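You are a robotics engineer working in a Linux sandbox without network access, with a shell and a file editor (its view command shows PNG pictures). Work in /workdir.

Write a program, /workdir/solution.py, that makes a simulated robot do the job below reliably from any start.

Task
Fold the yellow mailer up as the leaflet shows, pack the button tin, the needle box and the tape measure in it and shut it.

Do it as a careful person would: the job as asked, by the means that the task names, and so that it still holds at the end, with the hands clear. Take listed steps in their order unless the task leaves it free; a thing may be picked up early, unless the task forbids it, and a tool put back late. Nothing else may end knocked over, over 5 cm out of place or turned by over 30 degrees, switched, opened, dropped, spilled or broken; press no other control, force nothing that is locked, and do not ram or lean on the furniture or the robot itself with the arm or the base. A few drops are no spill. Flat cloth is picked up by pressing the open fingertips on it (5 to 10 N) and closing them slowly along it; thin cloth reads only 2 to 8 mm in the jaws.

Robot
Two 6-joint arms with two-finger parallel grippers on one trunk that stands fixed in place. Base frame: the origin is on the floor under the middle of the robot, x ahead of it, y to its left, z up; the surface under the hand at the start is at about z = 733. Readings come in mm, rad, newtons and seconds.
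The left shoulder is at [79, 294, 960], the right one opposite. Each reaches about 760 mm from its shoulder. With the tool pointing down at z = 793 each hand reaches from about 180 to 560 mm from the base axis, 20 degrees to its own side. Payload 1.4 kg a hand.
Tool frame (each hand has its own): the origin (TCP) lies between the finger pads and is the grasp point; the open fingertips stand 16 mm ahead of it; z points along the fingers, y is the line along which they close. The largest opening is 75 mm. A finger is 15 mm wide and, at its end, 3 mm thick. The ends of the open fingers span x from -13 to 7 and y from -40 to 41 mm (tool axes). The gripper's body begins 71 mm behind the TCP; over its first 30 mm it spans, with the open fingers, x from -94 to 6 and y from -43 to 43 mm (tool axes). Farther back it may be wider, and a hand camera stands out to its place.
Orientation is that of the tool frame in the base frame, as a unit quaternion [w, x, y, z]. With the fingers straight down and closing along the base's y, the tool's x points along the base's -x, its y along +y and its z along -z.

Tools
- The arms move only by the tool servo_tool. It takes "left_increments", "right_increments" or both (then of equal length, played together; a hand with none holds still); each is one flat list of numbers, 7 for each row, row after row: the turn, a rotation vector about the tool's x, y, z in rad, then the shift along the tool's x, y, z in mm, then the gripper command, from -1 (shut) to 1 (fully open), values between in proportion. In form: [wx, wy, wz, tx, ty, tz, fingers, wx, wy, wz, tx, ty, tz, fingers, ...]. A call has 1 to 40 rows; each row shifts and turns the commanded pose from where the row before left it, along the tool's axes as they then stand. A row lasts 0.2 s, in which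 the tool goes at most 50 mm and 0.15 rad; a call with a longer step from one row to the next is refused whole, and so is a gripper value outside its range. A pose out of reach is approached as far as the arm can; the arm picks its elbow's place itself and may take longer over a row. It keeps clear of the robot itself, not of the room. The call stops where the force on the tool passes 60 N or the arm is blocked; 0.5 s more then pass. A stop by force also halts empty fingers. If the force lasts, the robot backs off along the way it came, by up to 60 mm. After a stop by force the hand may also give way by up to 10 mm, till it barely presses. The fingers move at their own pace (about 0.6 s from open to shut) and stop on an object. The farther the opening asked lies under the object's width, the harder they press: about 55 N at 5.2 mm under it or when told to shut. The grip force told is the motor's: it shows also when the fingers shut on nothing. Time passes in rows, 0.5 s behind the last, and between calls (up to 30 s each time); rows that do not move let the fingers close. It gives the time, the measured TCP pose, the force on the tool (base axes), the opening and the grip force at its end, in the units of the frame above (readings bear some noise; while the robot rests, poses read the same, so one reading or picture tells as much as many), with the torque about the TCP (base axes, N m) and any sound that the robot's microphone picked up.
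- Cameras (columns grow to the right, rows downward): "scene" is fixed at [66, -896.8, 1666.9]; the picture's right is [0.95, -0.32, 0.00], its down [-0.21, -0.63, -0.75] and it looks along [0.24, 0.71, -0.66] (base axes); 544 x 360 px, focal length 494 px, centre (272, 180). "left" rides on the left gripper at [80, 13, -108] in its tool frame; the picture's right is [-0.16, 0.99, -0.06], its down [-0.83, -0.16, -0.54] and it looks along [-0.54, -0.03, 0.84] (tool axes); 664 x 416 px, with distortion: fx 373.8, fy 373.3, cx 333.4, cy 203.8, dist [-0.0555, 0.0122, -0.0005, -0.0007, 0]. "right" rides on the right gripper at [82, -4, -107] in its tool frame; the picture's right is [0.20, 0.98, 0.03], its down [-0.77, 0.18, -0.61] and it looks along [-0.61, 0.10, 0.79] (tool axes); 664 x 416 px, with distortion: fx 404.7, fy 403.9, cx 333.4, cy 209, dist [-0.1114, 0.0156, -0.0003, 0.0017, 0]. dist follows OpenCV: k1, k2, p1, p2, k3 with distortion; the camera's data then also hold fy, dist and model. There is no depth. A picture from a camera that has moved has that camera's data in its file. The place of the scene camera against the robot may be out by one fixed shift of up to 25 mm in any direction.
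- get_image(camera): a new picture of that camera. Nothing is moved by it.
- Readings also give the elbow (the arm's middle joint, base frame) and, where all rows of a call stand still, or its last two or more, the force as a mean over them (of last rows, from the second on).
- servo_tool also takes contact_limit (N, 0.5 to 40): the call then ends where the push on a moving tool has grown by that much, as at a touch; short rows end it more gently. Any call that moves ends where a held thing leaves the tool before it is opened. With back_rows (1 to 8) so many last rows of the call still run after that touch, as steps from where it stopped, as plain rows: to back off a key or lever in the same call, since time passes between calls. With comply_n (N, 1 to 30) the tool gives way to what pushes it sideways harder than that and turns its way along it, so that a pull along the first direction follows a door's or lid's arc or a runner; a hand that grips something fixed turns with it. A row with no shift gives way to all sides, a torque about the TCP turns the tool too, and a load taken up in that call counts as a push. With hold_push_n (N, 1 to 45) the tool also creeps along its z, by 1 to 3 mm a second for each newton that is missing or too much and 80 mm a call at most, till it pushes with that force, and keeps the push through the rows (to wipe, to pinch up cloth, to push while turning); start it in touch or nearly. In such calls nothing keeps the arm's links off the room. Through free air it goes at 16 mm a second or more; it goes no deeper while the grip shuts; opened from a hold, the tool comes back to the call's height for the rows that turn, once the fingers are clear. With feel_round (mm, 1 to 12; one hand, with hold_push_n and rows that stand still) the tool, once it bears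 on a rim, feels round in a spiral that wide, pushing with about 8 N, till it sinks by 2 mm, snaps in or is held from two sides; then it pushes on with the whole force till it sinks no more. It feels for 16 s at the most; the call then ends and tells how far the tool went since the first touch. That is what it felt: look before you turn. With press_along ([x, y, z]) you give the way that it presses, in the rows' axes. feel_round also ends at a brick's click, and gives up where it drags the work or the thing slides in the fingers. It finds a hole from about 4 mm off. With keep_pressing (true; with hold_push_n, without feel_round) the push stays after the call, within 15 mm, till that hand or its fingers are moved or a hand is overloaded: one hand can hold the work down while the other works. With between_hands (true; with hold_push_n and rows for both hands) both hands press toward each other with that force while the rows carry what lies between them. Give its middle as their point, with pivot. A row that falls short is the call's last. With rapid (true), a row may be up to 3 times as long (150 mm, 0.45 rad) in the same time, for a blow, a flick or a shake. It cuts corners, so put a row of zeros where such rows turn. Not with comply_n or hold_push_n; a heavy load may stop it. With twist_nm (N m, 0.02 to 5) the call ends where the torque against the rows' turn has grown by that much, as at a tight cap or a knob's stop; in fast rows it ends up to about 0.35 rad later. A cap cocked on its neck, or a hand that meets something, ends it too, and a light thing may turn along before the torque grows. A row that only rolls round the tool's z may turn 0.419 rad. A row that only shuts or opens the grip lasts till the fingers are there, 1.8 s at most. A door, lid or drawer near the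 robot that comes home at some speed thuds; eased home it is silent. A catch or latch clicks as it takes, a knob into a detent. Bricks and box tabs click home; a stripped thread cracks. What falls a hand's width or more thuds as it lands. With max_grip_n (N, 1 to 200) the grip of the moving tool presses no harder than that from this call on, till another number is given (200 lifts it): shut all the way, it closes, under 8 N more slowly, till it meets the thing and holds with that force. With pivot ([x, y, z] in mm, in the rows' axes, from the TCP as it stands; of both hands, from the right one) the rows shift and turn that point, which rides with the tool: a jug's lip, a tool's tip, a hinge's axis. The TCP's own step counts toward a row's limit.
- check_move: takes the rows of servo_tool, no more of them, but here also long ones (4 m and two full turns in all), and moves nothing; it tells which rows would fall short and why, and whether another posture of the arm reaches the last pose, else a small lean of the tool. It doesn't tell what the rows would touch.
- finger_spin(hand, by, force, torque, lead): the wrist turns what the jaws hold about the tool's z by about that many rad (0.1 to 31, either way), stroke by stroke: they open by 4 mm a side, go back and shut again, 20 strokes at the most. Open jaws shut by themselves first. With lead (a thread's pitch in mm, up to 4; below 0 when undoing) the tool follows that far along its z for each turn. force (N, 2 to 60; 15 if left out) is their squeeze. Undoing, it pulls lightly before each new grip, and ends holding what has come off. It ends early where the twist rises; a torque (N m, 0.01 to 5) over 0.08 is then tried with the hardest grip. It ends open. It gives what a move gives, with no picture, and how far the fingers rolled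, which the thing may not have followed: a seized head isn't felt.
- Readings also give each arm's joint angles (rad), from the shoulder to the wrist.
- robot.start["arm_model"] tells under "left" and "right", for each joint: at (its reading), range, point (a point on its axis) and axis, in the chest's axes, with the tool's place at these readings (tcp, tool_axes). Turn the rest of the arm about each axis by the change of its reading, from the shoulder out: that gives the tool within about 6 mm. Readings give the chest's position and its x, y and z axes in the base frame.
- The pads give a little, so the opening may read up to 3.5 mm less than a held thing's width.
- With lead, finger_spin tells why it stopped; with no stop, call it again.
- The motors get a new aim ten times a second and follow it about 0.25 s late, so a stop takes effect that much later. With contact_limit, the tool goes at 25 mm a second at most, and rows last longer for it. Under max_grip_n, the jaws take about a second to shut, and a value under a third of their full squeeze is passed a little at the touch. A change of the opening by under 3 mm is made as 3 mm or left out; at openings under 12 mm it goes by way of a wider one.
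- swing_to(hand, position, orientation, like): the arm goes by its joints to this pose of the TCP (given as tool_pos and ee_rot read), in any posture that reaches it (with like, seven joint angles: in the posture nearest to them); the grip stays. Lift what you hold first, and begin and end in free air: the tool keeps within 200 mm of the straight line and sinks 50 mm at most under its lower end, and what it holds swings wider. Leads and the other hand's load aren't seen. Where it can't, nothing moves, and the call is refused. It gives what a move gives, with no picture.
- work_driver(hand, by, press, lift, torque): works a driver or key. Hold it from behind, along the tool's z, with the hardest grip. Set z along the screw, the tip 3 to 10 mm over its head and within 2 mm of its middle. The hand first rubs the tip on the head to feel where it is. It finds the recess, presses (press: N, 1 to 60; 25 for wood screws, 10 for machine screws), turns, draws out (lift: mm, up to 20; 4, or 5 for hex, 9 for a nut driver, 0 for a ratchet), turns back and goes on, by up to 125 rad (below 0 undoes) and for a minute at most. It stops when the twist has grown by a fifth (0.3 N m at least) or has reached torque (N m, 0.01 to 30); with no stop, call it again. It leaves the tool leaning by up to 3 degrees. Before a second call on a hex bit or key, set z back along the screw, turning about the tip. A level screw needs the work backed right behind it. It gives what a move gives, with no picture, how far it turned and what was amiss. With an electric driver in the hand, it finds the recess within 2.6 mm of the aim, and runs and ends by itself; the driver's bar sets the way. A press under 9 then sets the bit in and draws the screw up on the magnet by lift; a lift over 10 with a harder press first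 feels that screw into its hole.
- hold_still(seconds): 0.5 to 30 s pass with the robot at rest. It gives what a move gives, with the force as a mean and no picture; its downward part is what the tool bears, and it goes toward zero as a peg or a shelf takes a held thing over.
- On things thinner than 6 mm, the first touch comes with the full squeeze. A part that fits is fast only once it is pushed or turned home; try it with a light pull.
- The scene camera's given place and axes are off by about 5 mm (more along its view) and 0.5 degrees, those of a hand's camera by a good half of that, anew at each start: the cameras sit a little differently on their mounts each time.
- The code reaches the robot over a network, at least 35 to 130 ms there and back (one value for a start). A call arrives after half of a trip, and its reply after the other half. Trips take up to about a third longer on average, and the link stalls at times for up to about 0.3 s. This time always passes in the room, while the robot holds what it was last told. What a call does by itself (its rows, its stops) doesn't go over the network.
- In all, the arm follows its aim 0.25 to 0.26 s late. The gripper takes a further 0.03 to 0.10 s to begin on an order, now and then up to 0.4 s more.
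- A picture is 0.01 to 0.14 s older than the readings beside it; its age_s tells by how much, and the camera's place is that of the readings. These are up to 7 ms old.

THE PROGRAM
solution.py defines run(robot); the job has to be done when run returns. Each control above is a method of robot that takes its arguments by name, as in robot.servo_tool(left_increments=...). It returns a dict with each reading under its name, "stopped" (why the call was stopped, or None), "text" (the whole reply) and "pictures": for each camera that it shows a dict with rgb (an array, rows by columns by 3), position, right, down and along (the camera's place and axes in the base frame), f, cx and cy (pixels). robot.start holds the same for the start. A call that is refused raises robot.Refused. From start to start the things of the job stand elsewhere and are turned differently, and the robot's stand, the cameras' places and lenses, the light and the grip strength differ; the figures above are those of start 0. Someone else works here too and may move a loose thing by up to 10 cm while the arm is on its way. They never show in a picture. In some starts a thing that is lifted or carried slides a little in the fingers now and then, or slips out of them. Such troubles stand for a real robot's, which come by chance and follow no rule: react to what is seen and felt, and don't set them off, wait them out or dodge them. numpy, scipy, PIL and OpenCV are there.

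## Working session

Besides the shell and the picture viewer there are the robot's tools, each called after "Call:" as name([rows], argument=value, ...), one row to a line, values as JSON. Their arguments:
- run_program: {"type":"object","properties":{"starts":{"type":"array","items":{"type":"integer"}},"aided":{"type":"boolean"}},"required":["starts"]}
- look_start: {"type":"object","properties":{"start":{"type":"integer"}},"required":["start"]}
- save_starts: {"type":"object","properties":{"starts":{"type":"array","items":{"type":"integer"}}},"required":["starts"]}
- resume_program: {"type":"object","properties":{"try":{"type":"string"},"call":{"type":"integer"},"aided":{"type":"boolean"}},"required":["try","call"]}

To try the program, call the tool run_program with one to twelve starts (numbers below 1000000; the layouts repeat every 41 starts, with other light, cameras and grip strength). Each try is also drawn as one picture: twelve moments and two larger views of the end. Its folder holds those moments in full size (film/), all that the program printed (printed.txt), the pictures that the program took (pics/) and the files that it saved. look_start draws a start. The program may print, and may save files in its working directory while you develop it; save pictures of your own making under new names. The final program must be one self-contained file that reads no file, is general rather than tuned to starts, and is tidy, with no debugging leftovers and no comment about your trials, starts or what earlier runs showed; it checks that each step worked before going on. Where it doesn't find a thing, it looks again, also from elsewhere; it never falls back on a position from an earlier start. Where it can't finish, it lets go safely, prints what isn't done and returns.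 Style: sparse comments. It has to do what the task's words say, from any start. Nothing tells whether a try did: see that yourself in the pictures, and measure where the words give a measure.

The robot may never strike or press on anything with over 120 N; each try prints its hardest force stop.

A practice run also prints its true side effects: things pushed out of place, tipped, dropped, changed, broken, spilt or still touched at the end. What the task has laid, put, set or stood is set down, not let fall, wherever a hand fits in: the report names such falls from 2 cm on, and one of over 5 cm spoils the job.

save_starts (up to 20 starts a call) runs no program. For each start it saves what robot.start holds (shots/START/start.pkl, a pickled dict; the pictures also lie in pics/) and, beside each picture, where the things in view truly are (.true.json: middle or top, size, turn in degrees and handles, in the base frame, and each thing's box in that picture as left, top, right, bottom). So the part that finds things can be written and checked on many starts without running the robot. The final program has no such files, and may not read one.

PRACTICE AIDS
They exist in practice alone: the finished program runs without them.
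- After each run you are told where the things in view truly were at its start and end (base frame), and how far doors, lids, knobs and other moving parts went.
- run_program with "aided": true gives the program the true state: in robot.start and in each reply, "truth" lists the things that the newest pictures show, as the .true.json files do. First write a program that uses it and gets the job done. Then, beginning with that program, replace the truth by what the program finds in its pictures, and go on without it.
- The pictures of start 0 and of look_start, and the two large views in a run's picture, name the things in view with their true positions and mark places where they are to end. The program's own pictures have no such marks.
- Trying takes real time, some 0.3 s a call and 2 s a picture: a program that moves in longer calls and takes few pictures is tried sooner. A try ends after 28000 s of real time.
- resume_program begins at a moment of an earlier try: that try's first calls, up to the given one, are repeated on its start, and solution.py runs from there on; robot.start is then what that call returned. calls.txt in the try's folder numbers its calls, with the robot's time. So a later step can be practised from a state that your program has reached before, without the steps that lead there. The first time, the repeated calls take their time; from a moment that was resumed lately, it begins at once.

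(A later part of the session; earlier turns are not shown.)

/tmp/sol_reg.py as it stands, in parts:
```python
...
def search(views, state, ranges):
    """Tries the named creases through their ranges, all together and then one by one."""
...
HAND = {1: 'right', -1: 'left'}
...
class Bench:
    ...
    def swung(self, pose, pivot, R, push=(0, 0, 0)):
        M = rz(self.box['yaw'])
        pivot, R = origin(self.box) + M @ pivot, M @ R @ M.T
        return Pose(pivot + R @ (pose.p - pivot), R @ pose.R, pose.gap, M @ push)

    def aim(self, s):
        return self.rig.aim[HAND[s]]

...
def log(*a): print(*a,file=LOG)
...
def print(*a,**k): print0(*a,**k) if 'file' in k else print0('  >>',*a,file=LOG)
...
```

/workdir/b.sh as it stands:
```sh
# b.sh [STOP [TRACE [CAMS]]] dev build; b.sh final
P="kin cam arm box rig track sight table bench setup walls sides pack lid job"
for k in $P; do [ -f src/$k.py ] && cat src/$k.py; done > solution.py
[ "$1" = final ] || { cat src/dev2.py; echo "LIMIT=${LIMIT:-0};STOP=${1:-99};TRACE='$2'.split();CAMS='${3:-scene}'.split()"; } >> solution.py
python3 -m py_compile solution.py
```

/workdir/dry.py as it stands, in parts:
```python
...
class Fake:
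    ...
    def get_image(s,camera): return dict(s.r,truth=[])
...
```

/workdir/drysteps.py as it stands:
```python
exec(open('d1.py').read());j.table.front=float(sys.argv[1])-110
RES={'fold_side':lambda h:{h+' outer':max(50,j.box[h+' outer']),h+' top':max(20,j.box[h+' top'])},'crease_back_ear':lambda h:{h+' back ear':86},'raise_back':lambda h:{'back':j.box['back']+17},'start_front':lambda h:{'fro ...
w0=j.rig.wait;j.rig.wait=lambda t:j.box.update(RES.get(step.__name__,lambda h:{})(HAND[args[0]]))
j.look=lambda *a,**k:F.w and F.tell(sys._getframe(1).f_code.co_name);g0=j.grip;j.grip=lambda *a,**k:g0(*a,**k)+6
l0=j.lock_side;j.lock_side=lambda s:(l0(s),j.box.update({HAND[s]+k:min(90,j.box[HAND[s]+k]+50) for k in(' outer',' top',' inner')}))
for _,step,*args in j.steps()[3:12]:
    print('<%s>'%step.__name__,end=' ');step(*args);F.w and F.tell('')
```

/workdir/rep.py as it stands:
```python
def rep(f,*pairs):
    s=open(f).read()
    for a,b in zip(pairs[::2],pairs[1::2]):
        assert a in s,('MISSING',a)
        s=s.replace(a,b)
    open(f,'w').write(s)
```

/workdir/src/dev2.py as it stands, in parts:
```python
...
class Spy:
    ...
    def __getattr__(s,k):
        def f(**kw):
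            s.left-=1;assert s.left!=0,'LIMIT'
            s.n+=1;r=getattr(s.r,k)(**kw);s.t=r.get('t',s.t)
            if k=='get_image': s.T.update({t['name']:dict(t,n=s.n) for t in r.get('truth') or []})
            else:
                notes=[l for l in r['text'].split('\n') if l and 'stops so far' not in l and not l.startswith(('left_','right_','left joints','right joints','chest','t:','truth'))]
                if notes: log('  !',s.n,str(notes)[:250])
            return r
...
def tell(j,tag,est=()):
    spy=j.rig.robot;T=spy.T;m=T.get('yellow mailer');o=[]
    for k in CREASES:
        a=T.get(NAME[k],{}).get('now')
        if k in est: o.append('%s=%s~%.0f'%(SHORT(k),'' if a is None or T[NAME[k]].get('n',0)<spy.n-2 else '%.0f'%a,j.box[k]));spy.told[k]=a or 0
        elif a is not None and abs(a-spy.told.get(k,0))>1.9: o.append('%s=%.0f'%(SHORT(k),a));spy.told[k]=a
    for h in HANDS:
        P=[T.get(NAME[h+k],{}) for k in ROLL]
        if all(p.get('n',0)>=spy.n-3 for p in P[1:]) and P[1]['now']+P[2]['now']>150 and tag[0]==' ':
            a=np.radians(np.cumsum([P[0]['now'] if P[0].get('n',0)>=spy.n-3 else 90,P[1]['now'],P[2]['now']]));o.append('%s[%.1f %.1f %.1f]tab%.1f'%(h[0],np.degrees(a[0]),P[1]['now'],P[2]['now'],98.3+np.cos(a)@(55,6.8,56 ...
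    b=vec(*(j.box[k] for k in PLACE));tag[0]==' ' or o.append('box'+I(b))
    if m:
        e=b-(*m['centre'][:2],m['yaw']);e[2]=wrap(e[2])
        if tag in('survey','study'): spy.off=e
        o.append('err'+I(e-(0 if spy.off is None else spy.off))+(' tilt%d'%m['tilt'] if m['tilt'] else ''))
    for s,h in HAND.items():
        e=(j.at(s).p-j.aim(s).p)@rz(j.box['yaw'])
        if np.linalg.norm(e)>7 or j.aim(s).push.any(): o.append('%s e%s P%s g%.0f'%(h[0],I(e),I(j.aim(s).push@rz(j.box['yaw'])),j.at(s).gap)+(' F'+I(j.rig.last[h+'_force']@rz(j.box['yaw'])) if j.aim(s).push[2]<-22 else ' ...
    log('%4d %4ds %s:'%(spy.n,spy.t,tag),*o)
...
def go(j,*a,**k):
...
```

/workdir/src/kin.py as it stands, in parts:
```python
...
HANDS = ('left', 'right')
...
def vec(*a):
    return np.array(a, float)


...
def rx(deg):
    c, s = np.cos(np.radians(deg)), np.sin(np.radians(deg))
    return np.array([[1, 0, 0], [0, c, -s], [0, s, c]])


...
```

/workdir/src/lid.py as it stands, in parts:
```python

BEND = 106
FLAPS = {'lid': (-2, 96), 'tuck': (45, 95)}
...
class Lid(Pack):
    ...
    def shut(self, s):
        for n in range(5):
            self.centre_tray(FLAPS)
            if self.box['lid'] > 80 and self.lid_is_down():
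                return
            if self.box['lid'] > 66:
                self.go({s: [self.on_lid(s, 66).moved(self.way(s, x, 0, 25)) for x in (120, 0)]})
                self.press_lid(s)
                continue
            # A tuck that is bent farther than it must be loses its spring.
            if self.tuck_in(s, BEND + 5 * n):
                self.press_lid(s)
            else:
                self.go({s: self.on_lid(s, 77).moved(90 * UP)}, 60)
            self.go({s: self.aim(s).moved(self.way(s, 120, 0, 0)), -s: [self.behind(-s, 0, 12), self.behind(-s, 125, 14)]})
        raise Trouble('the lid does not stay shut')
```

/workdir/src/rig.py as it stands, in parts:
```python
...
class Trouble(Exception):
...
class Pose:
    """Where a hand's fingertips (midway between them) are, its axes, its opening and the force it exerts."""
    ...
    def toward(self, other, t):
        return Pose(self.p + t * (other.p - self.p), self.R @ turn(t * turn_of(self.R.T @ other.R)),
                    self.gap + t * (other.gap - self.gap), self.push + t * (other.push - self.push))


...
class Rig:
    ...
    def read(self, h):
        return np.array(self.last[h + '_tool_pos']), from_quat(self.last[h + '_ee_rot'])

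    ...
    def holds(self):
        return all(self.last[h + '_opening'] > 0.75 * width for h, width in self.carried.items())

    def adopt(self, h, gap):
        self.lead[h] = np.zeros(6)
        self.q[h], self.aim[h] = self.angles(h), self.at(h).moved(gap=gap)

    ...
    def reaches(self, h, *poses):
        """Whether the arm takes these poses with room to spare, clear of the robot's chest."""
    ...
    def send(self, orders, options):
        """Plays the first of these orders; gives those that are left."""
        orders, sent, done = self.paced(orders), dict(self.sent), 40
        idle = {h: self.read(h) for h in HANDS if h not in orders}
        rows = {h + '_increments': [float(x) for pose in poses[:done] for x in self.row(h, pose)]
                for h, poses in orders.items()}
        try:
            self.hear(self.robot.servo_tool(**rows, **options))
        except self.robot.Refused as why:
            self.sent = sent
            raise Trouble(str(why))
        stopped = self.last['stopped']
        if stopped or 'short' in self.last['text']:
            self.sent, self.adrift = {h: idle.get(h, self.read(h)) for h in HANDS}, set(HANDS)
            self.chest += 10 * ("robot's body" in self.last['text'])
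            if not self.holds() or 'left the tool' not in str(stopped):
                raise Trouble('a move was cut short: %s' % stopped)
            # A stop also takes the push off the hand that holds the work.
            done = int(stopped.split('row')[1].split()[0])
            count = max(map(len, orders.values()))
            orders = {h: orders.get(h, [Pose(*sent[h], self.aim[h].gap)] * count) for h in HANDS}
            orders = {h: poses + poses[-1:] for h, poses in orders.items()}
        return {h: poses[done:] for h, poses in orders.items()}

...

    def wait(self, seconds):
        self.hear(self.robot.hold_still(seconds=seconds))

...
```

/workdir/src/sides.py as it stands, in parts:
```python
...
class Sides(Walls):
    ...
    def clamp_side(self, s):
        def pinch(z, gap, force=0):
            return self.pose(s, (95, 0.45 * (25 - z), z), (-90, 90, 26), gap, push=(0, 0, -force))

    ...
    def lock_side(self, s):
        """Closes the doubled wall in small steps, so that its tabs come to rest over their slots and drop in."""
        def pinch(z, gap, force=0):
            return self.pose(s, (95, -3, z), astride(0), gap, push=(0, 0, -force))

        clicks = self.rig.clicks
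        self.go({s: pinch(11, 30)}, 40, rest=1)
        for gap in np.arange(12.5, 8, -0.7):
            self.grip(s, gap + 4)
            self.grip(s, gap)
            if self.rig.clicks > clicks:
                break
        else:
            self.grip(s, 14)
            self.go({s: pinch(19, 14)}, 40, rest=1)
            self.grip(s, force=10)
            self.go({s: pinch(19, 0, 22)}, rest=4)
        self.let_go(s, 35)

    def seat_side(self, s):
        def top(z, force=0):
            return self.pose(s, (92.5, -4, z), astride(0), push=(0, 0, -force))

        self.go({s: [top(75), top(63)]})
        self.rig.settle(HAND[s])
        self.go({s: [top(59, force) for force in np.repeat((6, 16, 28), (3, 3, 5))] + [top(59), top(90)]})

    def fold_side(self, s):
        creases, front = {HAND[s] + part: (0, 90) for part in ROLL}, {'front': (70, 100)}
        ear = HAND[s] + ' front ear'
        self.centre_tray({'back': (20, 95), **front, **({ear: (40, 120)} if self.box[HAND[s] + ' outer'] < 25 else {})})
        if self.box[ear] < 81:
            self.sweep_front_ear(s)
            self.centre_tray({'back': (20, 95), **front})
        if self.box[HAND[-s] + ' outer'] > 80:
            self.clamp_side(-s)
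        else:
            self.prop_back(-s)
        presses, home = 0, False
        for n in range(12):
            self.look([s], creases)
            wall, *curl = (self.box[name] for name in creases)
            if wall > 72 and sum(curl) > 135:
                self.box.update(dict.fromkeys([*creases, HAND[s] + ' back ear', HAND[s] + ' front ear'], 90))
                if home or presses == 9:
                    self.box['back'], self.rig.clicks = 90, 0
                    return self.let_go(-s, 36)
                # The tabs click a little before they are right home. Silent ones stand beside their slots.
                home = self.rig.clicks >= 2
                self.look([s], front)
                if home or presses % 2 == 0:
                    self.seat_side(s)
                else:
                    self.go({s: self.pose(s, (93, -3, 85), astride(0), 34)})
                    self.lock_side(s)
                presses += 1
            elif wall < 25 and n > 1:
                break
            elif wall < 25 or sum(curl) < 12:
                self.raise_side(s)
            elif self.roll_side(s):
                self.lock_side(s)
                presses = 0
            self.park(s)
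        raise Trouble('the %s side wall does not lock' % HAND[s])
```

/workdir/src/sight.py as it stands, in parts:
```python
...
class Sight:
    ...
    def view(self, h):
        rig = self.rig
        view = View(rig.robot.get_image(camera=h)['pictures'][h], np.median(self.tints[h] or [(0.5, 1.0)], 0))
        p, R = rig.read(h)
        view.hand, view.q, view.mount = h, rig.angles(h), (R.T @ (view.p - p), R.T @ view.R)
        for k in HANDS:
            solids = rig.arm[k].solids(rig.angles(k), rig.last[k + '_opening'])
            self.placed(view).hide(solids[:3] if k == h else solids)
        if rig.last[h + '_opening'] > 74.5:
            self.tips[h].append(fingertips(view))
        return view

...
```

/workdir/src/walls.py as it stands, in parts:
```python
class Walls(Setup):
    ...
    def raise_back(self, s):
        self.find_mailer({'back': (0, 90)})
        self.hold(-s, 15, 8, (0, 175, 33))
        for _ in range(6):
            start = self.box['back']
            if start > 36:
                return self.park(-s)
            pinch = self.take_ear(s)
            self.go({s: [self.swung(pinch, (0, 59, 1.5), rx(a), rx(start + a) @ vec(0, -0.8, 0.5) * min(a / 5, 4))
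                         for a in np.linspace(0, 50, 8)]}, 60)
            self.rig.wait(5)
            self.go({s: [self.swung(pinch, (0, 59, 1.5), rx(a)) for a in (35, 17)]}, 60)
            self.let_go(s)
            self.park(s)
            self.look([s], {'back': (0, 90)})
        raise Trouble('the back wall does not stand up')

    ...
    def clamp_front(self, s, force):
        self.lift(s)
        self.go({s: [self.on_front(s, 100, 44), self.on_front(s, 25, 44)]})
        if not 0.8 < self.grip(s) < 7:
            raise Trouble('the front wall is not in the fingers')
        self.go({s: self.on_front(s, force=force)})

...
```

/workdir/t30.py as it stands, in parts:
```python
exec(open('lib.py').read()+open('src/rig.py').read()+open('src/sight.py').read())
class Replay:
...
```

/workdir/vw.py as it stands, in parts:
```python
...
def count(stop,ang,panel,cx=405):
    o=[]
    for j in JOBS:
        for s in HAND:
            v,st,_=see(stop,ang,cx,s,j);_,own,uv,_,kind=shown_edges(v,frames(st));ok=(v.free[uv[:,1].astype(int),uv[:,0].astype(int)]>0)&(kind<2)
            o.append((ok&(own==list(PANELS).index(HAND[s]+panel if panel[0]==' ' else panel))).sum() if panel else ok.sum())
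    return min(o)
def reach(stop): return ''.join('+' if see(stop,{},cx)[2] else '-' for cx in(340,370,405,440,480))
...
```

```bash
cd /workdir && python3 - <<'E'
import re,glob
for r in sorted(glob.glob('runs/115_start*')):
    o=''
    for l in open(r+'/log.txt'):
        if 'bear' in l and o and not o.endswith('\n  '): o+='\n  '
        if 'click' in l: o+='CLICK '
        if re.search('grip|lock_side|seat_side',l):
            m=re.findall(r'([lr])\[(\S+) (\S+) (\S+)\]tab(\S+)',l)
            if 'CK' in l: continue
            g=re.search(r'grip (\S+):',l)
            tag=g.group(1) if g else 'S' if 'seat' in l else 'L'
            m=[x for x in m if x[0]==side]
            if m: o+='%s:%.0f/%s '%(tag,float(m[0][2]),m[0][4])
        if l.startswith('CK 9'): side='r'
        if l.startswith('CK 10'): side='l'
    print(r[5:]);print('  '+'\n'.join(x[:330] for x in o.split('\n')[:4]))
E
```

```text
115_start15
  L:98/71.1 17.8:75/82.7 13.5:70/90.5 16.5:70/90.5 11.5:70/90.5 15.5:70/90.4 11.5:70/90.3 14.5:70/90.2 10.2:77/91.3 13.2:77/90.7 10.0:79/91.5 13.0:79/90.7 9.5:80/92.0 12.5:80/90.8 CLICK 8.8:80/92.0 S:81/90.8 S:94/90.7 
  L:98/71.1 15.2:73/84.6 13.0:70/87.1 16.0:71/85.8 11.5:70/88.8 15.5:70/88.8 11.2:69/90.7 14.2:70/90.6 10.5:69/90.6 13.5:70/90.6 10.0:69/90.6 13.0:70/90.6 9.2:71/91.9 12.2:76/90.7 8.8:77/92.0 13.8:78/90.8 L:78/90.8 9.0:79/92.0 L:79/92.0 S:80/90.8 S:92/90.7 L:92/90.7 16.0:92/90.7 12.0:92/90.7 16.0:92/90.7 12.0:92/90.8 15.0:92/90.
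115_start16
  L:97/70.3 15.1:72/85.5 12.2:70/88.6 15.5:70/87.8 11.7:70/89.2 14.8:70/87.7 11.1:70/90.1 14.3:70/88.3 10.7:70/90.1 13.8:70/88.4 10.4:69/90.6 13.4:70/89.7 9.4:70/91.9 12.4:69/90.6 8.7:70/92.0 13.8:69/90.5 L:70/89.4 8.8:70/92.0 L:70/92.0 
  L:72/72.2 16.7:74/83.9 10.9:70/90.2 16.0:70/87.3 10.5:70/90.4 15.6:70/87.6 11.1:70/89.9 14.3:70/88.8 10.7:70/90.1 13.8:70/88.1 10.2:69/90.7 13.4:70/88.8 9.4:70/91.9 12.4:69/90.6 8.7:70/92.0 13.8:70/89.3 L:70/88.2 8.8:73/92.0 L:73/92.0 S:77/90.8 CLICK 
115_start17
  L:98/71.1 21.8:83/77.6 19.4:78/80.2 18.2:76/81.4 15.4:71/84.4 14.9:78/90.8 11.0:79/90.7 13.9:80/90.7 10.3:80/90.9 13.2:80/90.8 CLICK 10.1:81/91.0 S:82/90.8 S:93/90.8 
  L:98/72.0 20.9:82/78.7 19.2:78/80.4 19.0:78/81.0 14.2:71/85.9 16.1:73/84.2 13.2:70/86.8 15.1:72/85.2 8.6:78/92.0 13.7:78/90.8 9.6:79/92.0 12.5:79/90.8 CLICK 13.0:81/91.4 S:81/90.8 S:93/90.7 
115_start19
  L:97/69.0 19.9:79/79.6 15.4:72/84.4 16.9:75/83.1 14.3:70/85.5 15.2:72/84.9 13.4:70/86.7 13.2:70/86.9 11.7:70/89.2 14.5:70/89.2 10.6:70/90.4 13.6:70/90.4 10.6:70/90.5 10.6:69/90.5 9.0:76/92.0 14.0:76/90.7 L:76/90.7 9.0:78/91.9 L:79/92.0 S:79/90.8 CLICK S:93/90.7 S:93/90.7 S:94/90.7 
  L:98/69.6 21.6:87/76.3 20.1:81/77.8 19.7:80/78.5 18.1:76/80.3 17.7:76/80.8 16.1:73/82.7 16.0:73/83.0 14.3:70/84.9 14.2:77/90.8 10.1:79/91.5 13.1:80/90.8 CLICK 9.4:80/92.0 S:80/90.8 S:90/90.7 
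115_start20
  L:98/71.1 17.4:75/82.8 11.1:70/89.7 16.3:70/89.6 12.6:70/89.7 15.5:70/89.6 11.5:70/89.7 14.4:70/89.8 10.7:69/90.6 13.7:70/90.6 10.4:69/90.7 13.3:69/90.7 9.2:70/91.9 12.2:69/90.7 8.9:70/92.1 13.7:70/90.6 L:70/90.5 8.9:75/91.9 L:76/92.0 S:78/90.8 CLICK S:94/90.7 S:94/90.7 S:93/90.7 
  L:98/70.5 18.1:76/81.8 CLICK 12.9:80/90.8 S:80/90.8 S:94/90.8 
115_start21
  L:91/70.1 20.4:79/79.2 15.9:73/83.6 17.0:76/82.5 14.4:70/85.3 15.2:69/86.0 CLICK 10.7:82/91.2 S:82/90.7 S:93/90.7 
  L:99/70.1 25.9:94/73.6 25.2:92/74.3 23.3:87/76.6 21.5:84/78.2 20.4:82/79.2 18.1:77/81.8 17.8:76/82.4 16.3:74/84.0 15.5:73/84.5 13.3:71/86.7 10.7:70/90.1 10.4:72/91.0 12.6:75/90.8 8.9:76/92.0 13.7:77/90.8 L:78/90.7 9.2:78/91.9 L:79/91.9 CLICK S:80/90.8 S:93/90.7 S:93/90.7 S:93/90.7 
115_start23
  L:98/70.4 25.5:91/73.9 22.4:85/77.3 21.2:82/78.3 19.5:78/80.2 18.9:77/80.9 16.5:73/83.5 16.1:73/83.9 14.1:71/86.0 15.2:72/85.0 10.1:69/90.6 13.1:70/90.6 10.1:69/90.7 13.1:70/90.7 8.8:72/91.9 13.8:74/90.8 L:74/90.7 8.9:76/92.0 L:76/92.0 CLICK S:80/90.8 S:95/92.0 S:94/90.8 S:95/92.0 
  L:99/70.4 23.3:85/75.3 22.0:82/76.7 19.8:78/79.1 17.8:74/81.3 17.4:74/81.8 14.8:71/84.7 14.6:74/90.7 10.6:76/90.7 13.6:77/90.8 9.6:78/91.6 12.6:78/90.7 10.6:80/91.7 12.7:80/90.8 8.8:80/92.0 13.8:80/90.7 L:80/90.7 CLICK 8.9:81/92.0 L:81/92.0 S:81/90.8 S:93/90.8 
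115_start27
  L:99/70.3 23.1:86/75.0 22.4:84/75.7 20.6:80/78.0 19.0:77/79.6 18.7:76/80.1 16.0:72/83.1 16.2:73/83.4 13.8:70/85.8 15.3:73/84.5 9.5:77/92.0 12.6:78/90.8 8.7:80/92.1 12.6:80/90.8 8.8:80/92.0 13.8:80/90.8 L:80/90.8 CLICK 8.8:80/92.0 L:80/92.0 S:80/90.7 S:94/90.7 
  L:99/70.3 22.8:90/75.3 21.8:85/76.6 21.1:83/77.3 19.7:80/78.7 19.4:79/79.2 17.2:74/81.8 16.8:74/82.2 15.1:72/84.0 15.1:73/84.2 13.3:70/86.4 14.8:72/84.7 10.2:70/90.3 12.2:70/90.3 10.0:70/90.4 14.1:70/90.4 L:70/90.3 8.8:75/92.0 L:76/92.0 S:80/90.8 CLICK S:93/90.8 S:93/90.8 S:93/90.7 
```

```bash
cd /workdir && grep -n "def berth" -A12 src/setup.py; grep -n "berth(" src/setup.py; grep -h "^ *[0-9]* *[0-9]*s raise_back: " runs/1{09,11,14,15}_start*/log.txt | grep -o "box([0-9]*" | cut -c5- | sort -n | tr '\n' ' '; for s in 17 19 20 21 27 15 23; do sed -n '/^CK 16/,$p' runs/115_start$s/log.txt | grep "tuck_in\|lid=.*tuck=[0-7]" | awk '{$1="";$2="";$4="";$5="";print}' | cut -c1-100; echo; done
```

```text
67:    def berth(self, x):
68-        """The mailer squared up before the robot, as far ahead up to x as there is room for it."""
69-        for x in np.arange(x, 300, -5.0):
70-            goal = {**self.box, 'x': x, 'y': 0.0, 'yaw': -90.0}
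71-            edges = carry(frames(goal), OWNER, EDGE)
72-            if self.table.room(edges[edges[:, 2] < goal['z'] + 80]) > 24:
73-                break
74-        return goal
75-
76-    def route(self, goal):
77-        """Places by which the mailer gets to a goal without touching anything fixed."""
78-        for x in np.arange(goal['x'] + 62, 330, -5.0):
79-            if self.table.room(vec(x, 0, 0)) > 265:
67:    def berth(self, x):
154:            goal = self.berth(WORK - 8)
306 322 326 330 333 337 343 346 347 365 368 368 370 372 373 380 390 393 395 395 396 396 398 398 399 399 400 401 401 402 404 405 405 406   look_round   lid=~-2 tuck=1~-1 box(420,-4,-86) err(2,0,0)
  look_round   lid=~-1 tuck=1~-0 box(401,2,-90) err(2,0,0)
  look_round   lid=~-2 tuck=58~55 box(398,2,-90) err(2,0,0)
  look_round   lid=~-2 tuck=58~55 box(398,1,-90) err(2,0,0)
  tuck_in   f=91 b=91 lid=80~79 tuck=58~59 box(402,-1,-83) err(2,-2,0) r e(7,4,-5) P(0,0,-3) g66
  look_round   lid=48~47 tuck=58~61 box(398,0,-84) err(2,0,-1)
  tuck_in   lid=78~77 tuck=100~103 box(396,-3,-83) err(3,-2,0) r e(3,3,-3) P(0,0,-3) g66

  look_round   lid=-1~-2 tuck=1~-3 box(400,1,-88) err(1,-1,0)
  look_round   lid=0~-1 tuck=58~58 box(391,1,-88) err(1,0,0)
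  look_round   lid=~-1 tuck=57~58 box(400,-2,-90) err(1,-1,0) r e(-3,-4,7) P(0,0,0) g75
  look_round   lid=0~-1 tuck=57~57 box(400,-2,-90) err(1,-1,0)
  tuck_in   f=91 b=91 lid=75~74 tuck=58~60 box(403,-4,-89) err(-1,-3,-1) r e(0,3,1) P(0,0,-3) g66
  look_round   lid=45~44 tuck=58~60 box(398,-3,-90) err(1,0,0)
  tuck_in   lid=76~75 tuck=100~105 box(395,-7,-90) err(-1,-3,-1) r e(5,2,-1) P(0,0,-3) g66

  look_round   lid=~-2 tuck=58~58 box(401,0,-89) err(1,-1,0)
  look_round   lid=~-2 tuck=58~56 box(401,0,-89) err(1,0,0)
  tuck_in   b=91 lid=75~77 tuck=60~60 box(402,-2,-88) err(-1,-5,0) r e(-1,3,1) P(0,0,-3) g67
  look_round   lid=44~43 tuck=59~61 box(399,-1,-88) err(2,-1,0)
  tuck_in   lid=76~78 tuck=100~93 box(395,-1,-88) err(-1,-2,0) r e(3,6,-1) P(0,0,-3) g66

  look_round   lid=-1~-2 tuck=1~-4 box(408,-5,-88) err(1,1,0)
  look_round   lid=~-2 tuck=58~60 box(404,-5,-88) err(1,0,1)
  look_round   lid=~-2 tuck=58~59 box(404,-5,-88) err(1,0,1)
  tuck_in   lid=74~72 tuck=60~61 box(408,-5,-89) err(3,-3,0) r e(-2,6,2) P(0,0,-3) g67
  look_round   lid=43~42 tuck=60~61 box(405,-4,-89) err(1,0,0)
  tuck_in   lid=76~76 tuck=100~92 box(402,-5,-89) err(1,-2,0) r e(5,5,-1) P(0,0,-3) g67

  look_round   lid=-0~-2 tuck=1~-1 box(416,-3,-88) err(1,-3,0)
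  look_round   lid=-1~-2 tuck=58~55 box(415,-3,-88) err(1,-2,0)
  look_round   lid=~-2 tuck=58~55 box(415,-4,-88) err(1,-2,0)
  tuck_in   b=91 lid=73~74 tuck=61~62 RW=88 box(418,-5,-89) err(-1,-6,0) r e(-2,8,2) P(0,0,-3) g66
  look_round   lid=43~41 tuck=61~63 box(419,-2,-88) err(1,-3,0)
  tuck_in   lid=76~77 tuck=101~105 box(417,-1,-88) err(-2,-4,0) r e(3,6,0) P(0,0,-3) g66

  look_round   lid=~-2 tuck=59~61 box(396,1,-86) err(0,2,0)
  look_round   lid=~-2 tuck=59~61 box(396,0,-86) err(1,2,0)
  tuck_in   b=91 lid=75~76 tuck=101~105 box(391,-1,-85) err(-2,-1,0) r e(1,5,0) P(0,0,-3) g66

  look_round   lid=~-2 tuck=0~-2 box(411,-2,-87) err(1,0,0)
  look_round   lid=-1~-2 tuck=57~59 box(407,-3,-86) err(1,0,0)
  look_round   lid=~-2 tuck=57~59 box(407,-3,-86) err(1,0,0)
  tuck_in   lid=71~72 tuck=102~92 box(407,-3,-87) err(-1,-2,0) r e(-2,12,3) P(0,0,-3) g66
```

```bash
cd /workdir && python3 - <<'E'
from rep import rep
rep('src/rig.py','''        stopped = self.last['stopped']
        if stopped or 'short' in self.last['text']:
            self.sent, self.adrift = {h: idle.get(h, self.read(h)) for h in HANDS}, set(HANDS)
            self.chest += 10 * ("robot's body" in self.last['text'])
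            if not self.holds() or 'left the tool' not in str(stopped):
                raise Trouble('a move was cut short: %s' % stopped)
''','''        stopped, short = self.last['stopped'], re.search(r'(left|right) hand out of reach.*?row\\D*(\\d+)', self.last['text'])
        if short and not stopped:
            for h, poses in orders.items():
                before, last = [Pose(*sent[h]), *poses][int(short[2]) - 1:][:2]
                end = before.toward(last, 0.5 if h == short[1] else 1)
                self.sent[h] = end.p, end.R
            self.adrift |= set(orders)
            self.chest += 10 * ("robot's body" in self.last['text'] and np.linalg.norm(self.aim[short[1]].push) < 8)
            raise Trouble('the %s hand fell short' % short[1])
        if stopped:
            self.sent, self.adrift = {h: idle.get(h, self.read(h)) for h in HANDS}, set(HANDS)
            if not self.holds() or 'left the tool' not in stopped:
                raise Trouble('a move was cut short: %s' % stopped)
''','''            for h in HANDS:
                self.adopt(h, gaps[h] and''','''            for h in self.adrift.union(paths):
                self.adopt(h, gaps[h] and''',
'''    def wait(self, seconds):''','''    def picture(self, h):
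        reply = self.robot.get_image(camera=h)
        self.clicks += reply['text'].count('click')
        return reply['pictures'][h]

    def wait(self, seconds):''')
rep('src/sight.py',"rig.robot.get_image(camera=h)['pictures'][h]","rig.picture(h)")
rep('src/sides.py','''            self.go({s: pinch(19, 0, 22)}, rest=4)
''','''            self.go({s: pinch(19, 0, 22)}, rest=4)
            self.rig.wait(4)
''','''        self.go({s: [top(59, force) for force in np.repeat((6, 16, 28), (3, 3, 5))] + [top(59), top(90)]})
''','''        with suppress(Trouble):
            self.go({s: [top(59, force) for force in np.repeat((6, 16, 26), (3, 3, 7))]})
        self.go({s: [top(59), top(90)]})
''','''        if self.box[HAND[-s] + ' outer'] > 80:
            self.clamp_side(-s)
        else:
''','''        first = self.box[HAND[-s] + ' outer'] < 80
        resumed = first and self.box['back'] > 78
        if not first:
            self.clamp_side(-s)
        elif resumed:
            self.clamp_front(-s, 16)
        else:
''','presses == 9','presses == 5','elif wall < 25 and n > 1:','elif resumed or (wall < 25 and n > 1):')
rep('src/walls.py','''            self.go({s: [self.swung(pinch, (0, 59, 1.5), rx(a), rx(start + a) @ vec(0, -0.8, 0.5) * min(a / 5, 4))
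                         for a in np.linspace(0, 50, 8)]}, 60)
''','''            way = [self.swung(pinch, (0, 59, 1.5), rx(a), rx(start + a) @ vec(0, -0.8, 0.5) * min(a / 5, 4))
                   for a in np.linspace(0, 50, 11)]
            with suppress(Trouble):
                self.go({s: [pose for pose in way if self.rig.reaches(HAND[s], pose)]}, 60)
''')
rep('src/lid.py','BEND = 106','BEND = 107','BEND + 5 * n','BEND + 4 * n')
rep('src/dev2.py',"""            if k=='get_image': s.T""","""            if k=='get_image' and 'heard' in r['text']: log('  ! heard in picture',s.n,r['text'].count('click'))
            if k=='get_image': s.T""")
E
head -16 src/kin.py; cat dry.py | head -50
```

```text
import copy
from collections import namedtuple
from contextlib import suppress

import cv2
import numpy as np
from scipy.optimize import least_squares
from scipy.spatial.transform import Rotation as Rot

HANDS = ('left', 'right')
SIDE = {'left': 1.0, 'right': -1.0}
DOWN = np.diag([-1.0, 1.0, -1.0])
LOW = np.array([-2.583, -1.536, 0.035, -1.536, 0.035, -2.059])
HIGH = np.array([3.019, 2.059, 3.054, 1.536, 3.107, 2.059])
FLANGE = np.array([[0.0, 0, 1], [0, 1, 0], [-1, 0, 0]])
FORE, FORE_LEAN = np.hypot(245, 60), np.arctan2(60, 245)
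# dry.py [start]: runs solution.py on an ideal robot, reports reach and clearances
import sys,pickle,numpy as np,runpy
from scipy.spatial import cKDTree
from scipy.spatial.transform import Rotation as Rot
S={};exec(open('solution.py').read().split('import pickle')[0],S);chain,solve=S['chain'],S['solve_arm']
def cloud(h,p,R,gap):
    L=[]
    for z in np.arange(16,-60,-5.):
        t=np.interp(-z,[-16,5,50],[2.5,7,25]);xb=np.interp(-z,[-16,32,48],[-6,-50,-92])
        for x in np.linspace(xb,6,6):
            for s in(1,-1): L+=[(x,s*gap/2,z),(x,s*(gap/2+t),z)]
    L+=[(x,y,z) for x in np.linspace(-94,6,8) for y in np.linspace(-43,43,7) for z in(-71,-86)]
    L+=[(-44+32*np.cos(a),32*np.sin(a),z) for a in np.arange(0,6.28,.4) for z in range(-100,-200,-12)]
    L+=[(88+x,y,-120+z) for x in(-13,13) for y in(-13,13) for z in(-13,13)]+[(x,0,-130) for x in range(0,80,10)]
    P=chain(h,solve(h,p,R)[0])[0];u=np.random.RandomState(0).randn(60,3);u*=38/np.linalg.norm(u,axis=1)[:,None]
    z=chain(h,solve(h,p,R)[0])[1][4]*(1 if h=='left' else -1);v=u-np.outer(u@z,z);v*=31/np.linalg.norm(v,axis=1)[:,None]
    return np.r_[np.array(L)@R.T+p,P[3]+u,(P[3]+P[4])/2+u,P[4]+86*z+v[:30],P[4]+60*z+v[30:],[P[4]+86*z]]
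class Fake:
    class Refused(Exception): pass
    def __init__(s,n):
        s.start=pickle.load(open(f'shots/{n}/start.pkl','rb'));s.r=dict(s.start,text='t:',stopped=None);s.w={};s.C={};s.todo={'left':[],'right':[]}
        for h in s.todo: s.C[h]=[cloud(h,np.array(s.r[h+'_tool_pos']),S['from_quat'](s.r[h+'_ee_rot']),75)]*2
    def servo_tool(s,**k):
        def low(n,v,lim):
            if v<lim: s.w[n]=round(float(min(v,s.w.get(n,1e9))),2 if lim<1 else None)
        rows={h:np.reshape(k[h+'_increments'],(-1,7)) for h in('left','right') if h+'_increments' in k}
        for i in range(len(next(iter(rows.values())))):
            for h in rows:
                r=rows[h][i];low('step',50-np.linalg.norm(r[3:6]),0);low('turn',.15-np.linalg.norm(r[:3]),0);gap=(r[6]+1)*37.5
                (p,R),qa=s.todo[h].pop(0);a,A=chain(h,qa)[2:]
                b,B=chain(h,qa+(solve(h,p,R)[0]-qa)*S['FLEX']/(1+S['FLEX']))[2:];q=Rot.from_matrix(B).as_quat()
                s.r.update({h+'_tool_pos':list(b),h+'_ee_rot':[q[3],*q[:3]],h+'_opening':gap})
                low(h[0]+'room',solve(h,p,R)[1],.08);s.C[h]=c,_=cloud(h,p,R,gap),cloud(h,a,A,gap)
                low(h[0]+'body',np.hypot(np.maximum(c[:,0]-135,0),np.maximum(abs(c[:,2]-835)-50,0)).min(),18)
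            D=lambda a,b:cKDTree(a).query(b)[0].min()
            low('cc',D(s.C['left'][0],s.C['right'][0]),35)
            for h in rows: low('ca',D(s.C[h][0],s.C['left' if h=='right' else 'right'][1]),15)
        return dict(s.r)
    def tell(s,tag):
        print(tag,s.w or '',end='; ');s.w={}
    def hold_still(s,**k): return dict(s.r)
    def get_image(s,camera): return dict(s.r,truth=[])
F=Fake(37);Rig=S['Rig'];cmd=Rig.command;row=Rig.row;QS={'left':[],'right':[]}
def command(g,h,pose):
    o=cmd(g,h,pose);QS[h].append((o.p,o.R,g.q[h]));return o
def row2(g,h,pose):
    r=row(g,h,pose);F.todo[h].append((g.sent[h],min(QS[h][-200:],key=lambda k:np.linalg.norm(k[0]-pose.p)+100*np.linalg.norm(k[1]-pose.R))[2]));return r
Rig.row,Rig.command=row2,command
j=S['Job'](F);j.box.update(z=735,x=float(sys.argv[1]));globals().update({k:v for k,v in S.items() if k not in globals()})
j.views=lambda *s:(F.w and F.tell(sys._getframe(1).f_code.co_name)) or []
```

```bash
cd /workdir && sed -i 's/^import copy$/import copy\nimport re/' src/kin.py && LIMIT=1400 sh b.sh 99 && for x in 306 325 400; do python3 dry.py $x "
for b in (0,17,33):
  for yaw in (-96,-90,-84):
    j.box['yaw']=yaw;(c,n),t=cs(b),24+b/9;pinch=j.pose(-1,(95,59+19*c-t*n,1.5+19*n+t*c),(-90,90,3),0)
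    print(sum(j.rig.reaches('left',j.swung(pinch,(0,59,1.5),rx(a))) for a in np.linspace(0,50,11)),end=' ')
"; echo; done;  python3 dry.py 397 | cut -c1-300
```

```text
11 11 10 11 10 8 10 8 7 end ; 

11 11 11 11 11 11 11 11 10 end ; 

11 11 11 11 11 11 11 11 11 end ; 

<crease_back_ear> <crease_back_ear> <raise_back> <start_front> <raise_front> look_round {'cc': 34}; look_round {'cc': 29}; <sweep_front_ear> <sweep_front_ear> <fold_side> <fold_side> end ; 
```

Call:
run_program(starts=[24,25,26,28,29,31,32,33,34,36], aided=true)

```text
start 24: the program ran to its end; ended at 1436 s after 984 calls; force stops 0; side effects: none; picture: runs/116_start24/film.png
truly, at the start (base frame, mm): yellow mailer middle [481.0, 20.0, 725.0], turned -135.0 degrees; button tin middle [678.0, 237.0, 736.0], turned 68.0 degrees; yellow mailer inside top [484.0, 17.0, 727.0], turned -135.0 degrees; needle box middle [512.0, 388.0, 734.0], turned 97.0 degrees; tape measure middle [700.0, -249.0, 733.0], turned 133.0 degrees; yellow mailer right inner wall middle [350.0, -114.0, 725.0], turned to 0.0 degrees (shut 90.0, open 0.0); yellow mailer right wall top middle [371.0, -92.0, 725.0], turned to 0.0 degrees (shut 90.0, open 0.0); yellow mailer right outer wall middle [393.0, -70.0, 725.0], turned to -0.0 degrees (shut 90.0, open 0.0); yellow mailer right front ear middle [336.0, -7.0, 725.0], turned to -0.0 degrees (shut 90.0, open 0.0); yellow mailer front wall middle [420.0, 80.0, 725.0], turned to 0.0 degrees (shut 90.0, open 0.0); yellow mailer left front ear middle [505.0, 166.0, 725.0], turned to -0.0 degrees (shut 90.0, open 0.0); yellow mailer right back ear middle [457.0, -126.0, 725.0], turned to 0.0 degrees (shut 90.0, open 0.0); yellow mailer left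 outer wall middle [570.0, 109.0, 725.0], turned to -0.0 degrees (shut 90.0, open 0.0); yellow mailer back wall middle [543.0, -41.0, 725.0], turned to -0.0 degrees (shut 90.0, open 0.0); yellow mailer right lid wing middle [529.0, -178.0, 725.0], turned to 0.0 degrees (shut 90.0, open 0.0); yellow mailer left wall top middle [591.0, 131.0, 725.0], turned to 0.0 degrees (shut 90.0, open 0.0)
truly, at the end (base frame, mm): yellow mailer middle [501.0, -67.0, 784.0], turned -81.0 degrees; yellow mailer inside top [502.0, -67.0, 780.0], turned -81.0 degrees; needle box middle [561.0, -71.0, 737.0], turned -174.0 degrees; tape measure middle [730.0, -233.0, 733.0], turned 116.0 degrees; yellow mailer right front ear middle [541.0, -157.0, 817.0], turned to 89.5 degrees (shut 90.0, open 0.0); yellow mailer left outer wall middle [513.0, 35.0, 784.0], turned to 89.5 degrees (shut 90.0, open 0.0); yellow mailer left inner wall middle [514.0, 27.0, 784.0], turned to 85.7 degrees (shut 90.0, open 0.0); yellow mailer right outer wall middle [543.0, -160.0, 784.0], turned to 89.5 degrees (shut 90.0, open 0.0); yellow mailer right inner wall middle [542.0, -153.0, 784.0], turned to 87.2 degrees (shut 90.0, open 0.0); yellow mailer front wall middle [528.0, -63.0, 843.0], turned to 90.2 degrees (shut 90.0, open 0.0); yellow mailer back wall middle [528.0, -63.0, 726.0], turned to 90.2 degrees (shut 90.0, open 0.0); yellow mailer left lid wing middle [597.0, 56.0, 726.0], turned to 0.0 degrees (shut 90.0, open 0.0); yellow mailer right lid wing middle [629.0, -156.0, 726.0], turned to 0.1 degrees (shut 90.0, open 0.0); yellow mailer lid middle [612.0, -50.0, 726.0], turned to 0.0 degrees (shut 90.0, open 0.0); yellow mailer tuck flap middle [692.0, -38.0, 726.0], turned to 0.0 degrees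 (shut 90.0, open 0.0)
truly, parts that move: yellow mailer right inner wall turns from 90 (shut) to 0 (open) degrees: 0 at the start, 0 to 109.9 on the way, 87.2 at the end; yellow mailer right wall top turns from 90 (shut) to 0 (open) degrees: 0 at the start, 0 to 99.5 on the way, 92 at the end; yellow mailer right outer wall turns from 90 (shut) to 0 (open) degrees: -0 at the start, -0 to 90.5 on the way, 89.5 at the end; yellow mailer right front ear turns from 90 (shut) to 0 (open) degrees: -0 at the start, -27.9 to 159.5 on the way, 89.5 at the end; yellow mailer front wall turns from 90 (shut) to 0 (open) degrees: 0 at the start, 0 to 146.6 on the way, 90.2 at the end; yellow mailer left front ear turns from 90 (shut) to 0 (open) degrees: -0 at the start, -27.9 to 149.2 on the way, 89.5 at the end; yellow mailer right back ear turns from 90 (shut) to 0 (open) degrees: 0 at the start, 0 to 153.6 on the way, 89.5 at the end; yellow mailer left outer wall turns from 90 (shut) to 0 (open) degrees: -0 at the start, -0 to 90.5 on the way, 89.5 at the end

start 25: the program ran to its end; ended at 172 s after 142 calls; force stops 0; side effects: none; picture: runs/116_start25/film.png
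truly, at the start (base frame, mm): yellow mailer middle [386.0, -147.0, 728.0], turned 144.0 degrees; button tin middle [333.0, -465.0, 739.0], turned 168.0 degrees; yellow mailer inside top [384.0, -151.0, 729.0], turned 144.0 degrees; needle box middle [650.0, 72.0, 736.0], turned -107.0 degrees; tape measure middle [402.0, 143.0, 735.0], turned 77.0 degrees; yellow mailer left back ear middle [434.0, -287.0, 728.0], turned to 0.0 degrees (shut 90.0, open 0.0); yellow mailer left lid wing middle [371.0, -350.0, 728.0], turned to 0.0 degrees (shut 90.0, open 0.0); yellow mailer back wall middle [335.0, -217.0, 728.0], turned to -0.0 degrees (shut 90.0, open 0.0); yellow mailer lid middle [286.0, -286.0, 728.0], turned to -0.0 degrees (shut 90.0, open 0.0); yellow mailer left outer wall middle [488.0, -221.0, 728.0], turned to -0.0 degrees (shut 90.0, open 0.0); yellow mailer left wall top middle [513.0, -239.0, 728.0], turned to 0.0 degrees (shut 90.0, open 0.0); yellow mailer left inner wall middle [538.0, -257.0, 728.0], turned to 0.0 degrees (shut 90.0, open 0.0); yellow mailer tuck flap middle [238.0, -352.0, 728.0], turned to -0.0 degrees (shut 90.0, open 0.0); yellow mailer left front ear middle [534.0, -149.0, 728.0], turned to -0.0 degrees (shut 90.0, open 0.0); yellow mailer right lid wing middle [198.0, -224.0, 728.0], turned to 0.0 degrees (shut 90.0, open 0.0); yellow mailer right back ear middle [238.0, -145.0, 728.0], turned to 0.0 degrees (shut 90.0, open 0.0)
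truly, at the end (base frame, mm): yellow mailer middle [386.0, -147.0, 728.0], turned 144.0 degrees; button tin middle [397.0, -471.0, 739.0], turned -173.0 degrees; yellow mailer inside top [384.0, -151.0, 729.0], turned 144.0 degrees; needle box middle [650.0, 72.0, 736.0], turned -107.0 degrees; tape measure middle [411.0, 380.0, 735.0], turned 116.0 degrees; yellow mailer back wall middle [335.0, -217.0, 728.0], turned to -0.0 degrees (shut 90.0, open 0.0); yellow mailer lid middle [286.0, -286.0, 728.0], turned to -0.0 degrees (shut 90.0, open 0.0); yellow mailer right back ear middle [238.0, -145.0, 728.0], turned to 0.0 degrees (shut 90.0, open 0.0); yellow mailer right lid wing middle [198.0, -224.0, 728.0], turned to 0.0 degrees (shut 90.0, open 0.0); yellow mailer right outer wall middle [284.0, -73.0, 728.0], turned to -0.0 degrees (shut 90.0, open 0.0); yellow mailer tuck flap middle [238.0, -352.0, 728.0], turned to -0.0 degrees (shut 90.0, open 0.0); yellow mailer right front ear middle [338.0, -7.0, 728.0], turned to -0.0 degrees (shut 90.0, open 0.0); yellow mailer left lid wing middle [371.0, -350.0, 728.0], turned to 0.0 degrees (shut 90.0, open 0.0); yellow mailer left back ear middle [434.0, -287.0, 728.0], turned to 0.0 degrees (shut 90.0, open 0.0); yellow mailer right wall top middle [259.0, -55.0, 728.0], turned to 0.0 degrees (shut 90.0, open 0.0); yellow mailer right inner wall middle [235.0, -37.0, 728.0], turned to 0.0 degrees (shut 90.0, open 0.0)
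truly, parts that move: yellow mailer left back ear turns from 90 (shut) to 0 (open) degrees: 0 at the start, 0 to 0 on the way, 0 at the end; yellow mailer left lid wing turns from 90 (shut) to 0 (open) degrees: 0 at the start, 0 to 0 on the way, 0 at the end; yellow mailer back wall turns from 90 (shut) to 0 (open) degrees: -0 at the start, -0 to -0 on the way, -0 at the end; yellow mailer lid turns from 90 (shut) to 0 (open) degrees: -0 at the start, -0 to -0 on the way, -0 at the end; yellow mailer left outer wall turns from 90 (shut) to 0 (open) degrees: -0 at the start, -0 to -0 on the way, -0 at the end; yellow mailer left wall top turns from 90 (shut) to 0 (open) degrees: 0 at the start, 0 to 0 on the way, 0 at the end; yellow mailer left inner wall turns from 90 (shut) to 0 (open) degrees: 0 at the start, 0 to 0 on the way, 0 at the end; yellow mailer tuck flap turns from 90 (shut) to 0 (open) degrees: -0 at the start, -0 to -0 on the way, -0 at the end

start 26: the program ran to its end; ended at 1409 s after 920 calls; force stops 0; side effects: none; picture: runs/116_start26/film.png
truly, at the start (base frame, mm): yellow mailer middle [464.0, -137.0, 726.0], turned -95.0 degrees; button tin middle [641.0, 183.0, 736.0], turned -126.0 degrees; yellow mailer inside top [468.0, -138.0, 728.0], turned -95.0 degrees; needle box middle [386.0, 178.0, 735.0], turned 95.0 degrees; tape measure middle [560.0, -345.0, 734.0], turned -160.0 degrees; yellow mailer left front ear middle [390.0, -9.0, 726.0], turned to -0.0 degrees (shut 90.0, open 0.0); yellow mailer front wall middle [378.0, -129.0, 726.0], turned to 0.0 degrees (shut 90.0, open 0.0); yellow mailer right front ear middle [368.0, -250.0, 726.0], turned to -0.0 degrees (shut 90.0, open 0.0); yellow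 mailer left inner wall middle [481.0, 49.0, 726.0], turned to 0.0 degrees (shut 90.0, open 0.0); yellow mailer left wall top middle [479.0, 19.0, 726.0], turned to 0.0 degrees (shut 90.0, open 0.0); yellow mailer left outer wall middle [476.0, -12.0, 726.0], turned to -0.0 degrees (shut 90.0, open 0.0); yellow mailer right outer wall middle [452.0, -263.0, 726.0], turned to -0.0 degrees (shut 90.0, open 0.0); yellow mailer right wall top middle [449.0, -294.0, 726.0], turned to 0.0 degrees (shut 90.0, open 0.0); yellow mailer right inner wall middle [446.0, -324.0, 726.0], turned to 0.0 degrees (shut 90.0, open 0.0); yellow mailer left back ear middle [560.0, -25.0, 726.0], turned to 0.0 degrees (shut 90.0, open 0.0); yellow mailer back wall middle [550.0, -146.0, 726.0], turned to -0.0 degrees (shut 90.0, open 0.0)
truly, at the end (base frame, mm): yellow mailer middle [410.0, 3.0, 726.0], turned -84.0 degrees; yellow mailer left wall top middle [400.0, 98.0, 781.0], turned to 93.2 degrees (shut 90.0, open 0.0); yellow mailer right wall top middle [420.0, -92.0, 781.0], turned to 91.7 degrees (shut 90.0, open 0.0); yellow mailer left outer wall middle [399.0, 101.0, 754.0], turned to 89.5 degrees (shut 90.0, open 0.0); yellow mailer left inner wall middle [400.0, 94.0, 754.0], turned to 86.1 degrees (shut 90.0, open 0.0); yellow mailer right outer wall middle [420.0, -95.0, 754.0], turned to 89.5 degrees (shut 90.0, open 0.0); yellow mailer right lid wing middle [419.0, -84.0, 759.0], turned to 88.9 degrees (shut 90.0, open 0.0); yellow mailer right inner wall middle [419.0, -88.0, 754.0], turned to 87.5 degrees (shut 90.0, open 0.0); yellow mailer lid middle [410.0, 3.0, 779.0], turned to 91.5 degrees (shut 90.0, open 0.0); yellow mailer front wall middle [351.0, -3.0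, 753.0], turned to 89.4 degrees (shut 90.0, open 0.0); yellow mailer tuck flap middle [354.0, -3.0, 752.0], turned to 88.0 degrees (shut 90.0, open 0.0); yellow mailer back wall middle [468.0, 9.0, 754.0], turned to 90.8 degrees (shut 90.0, open 0.0)
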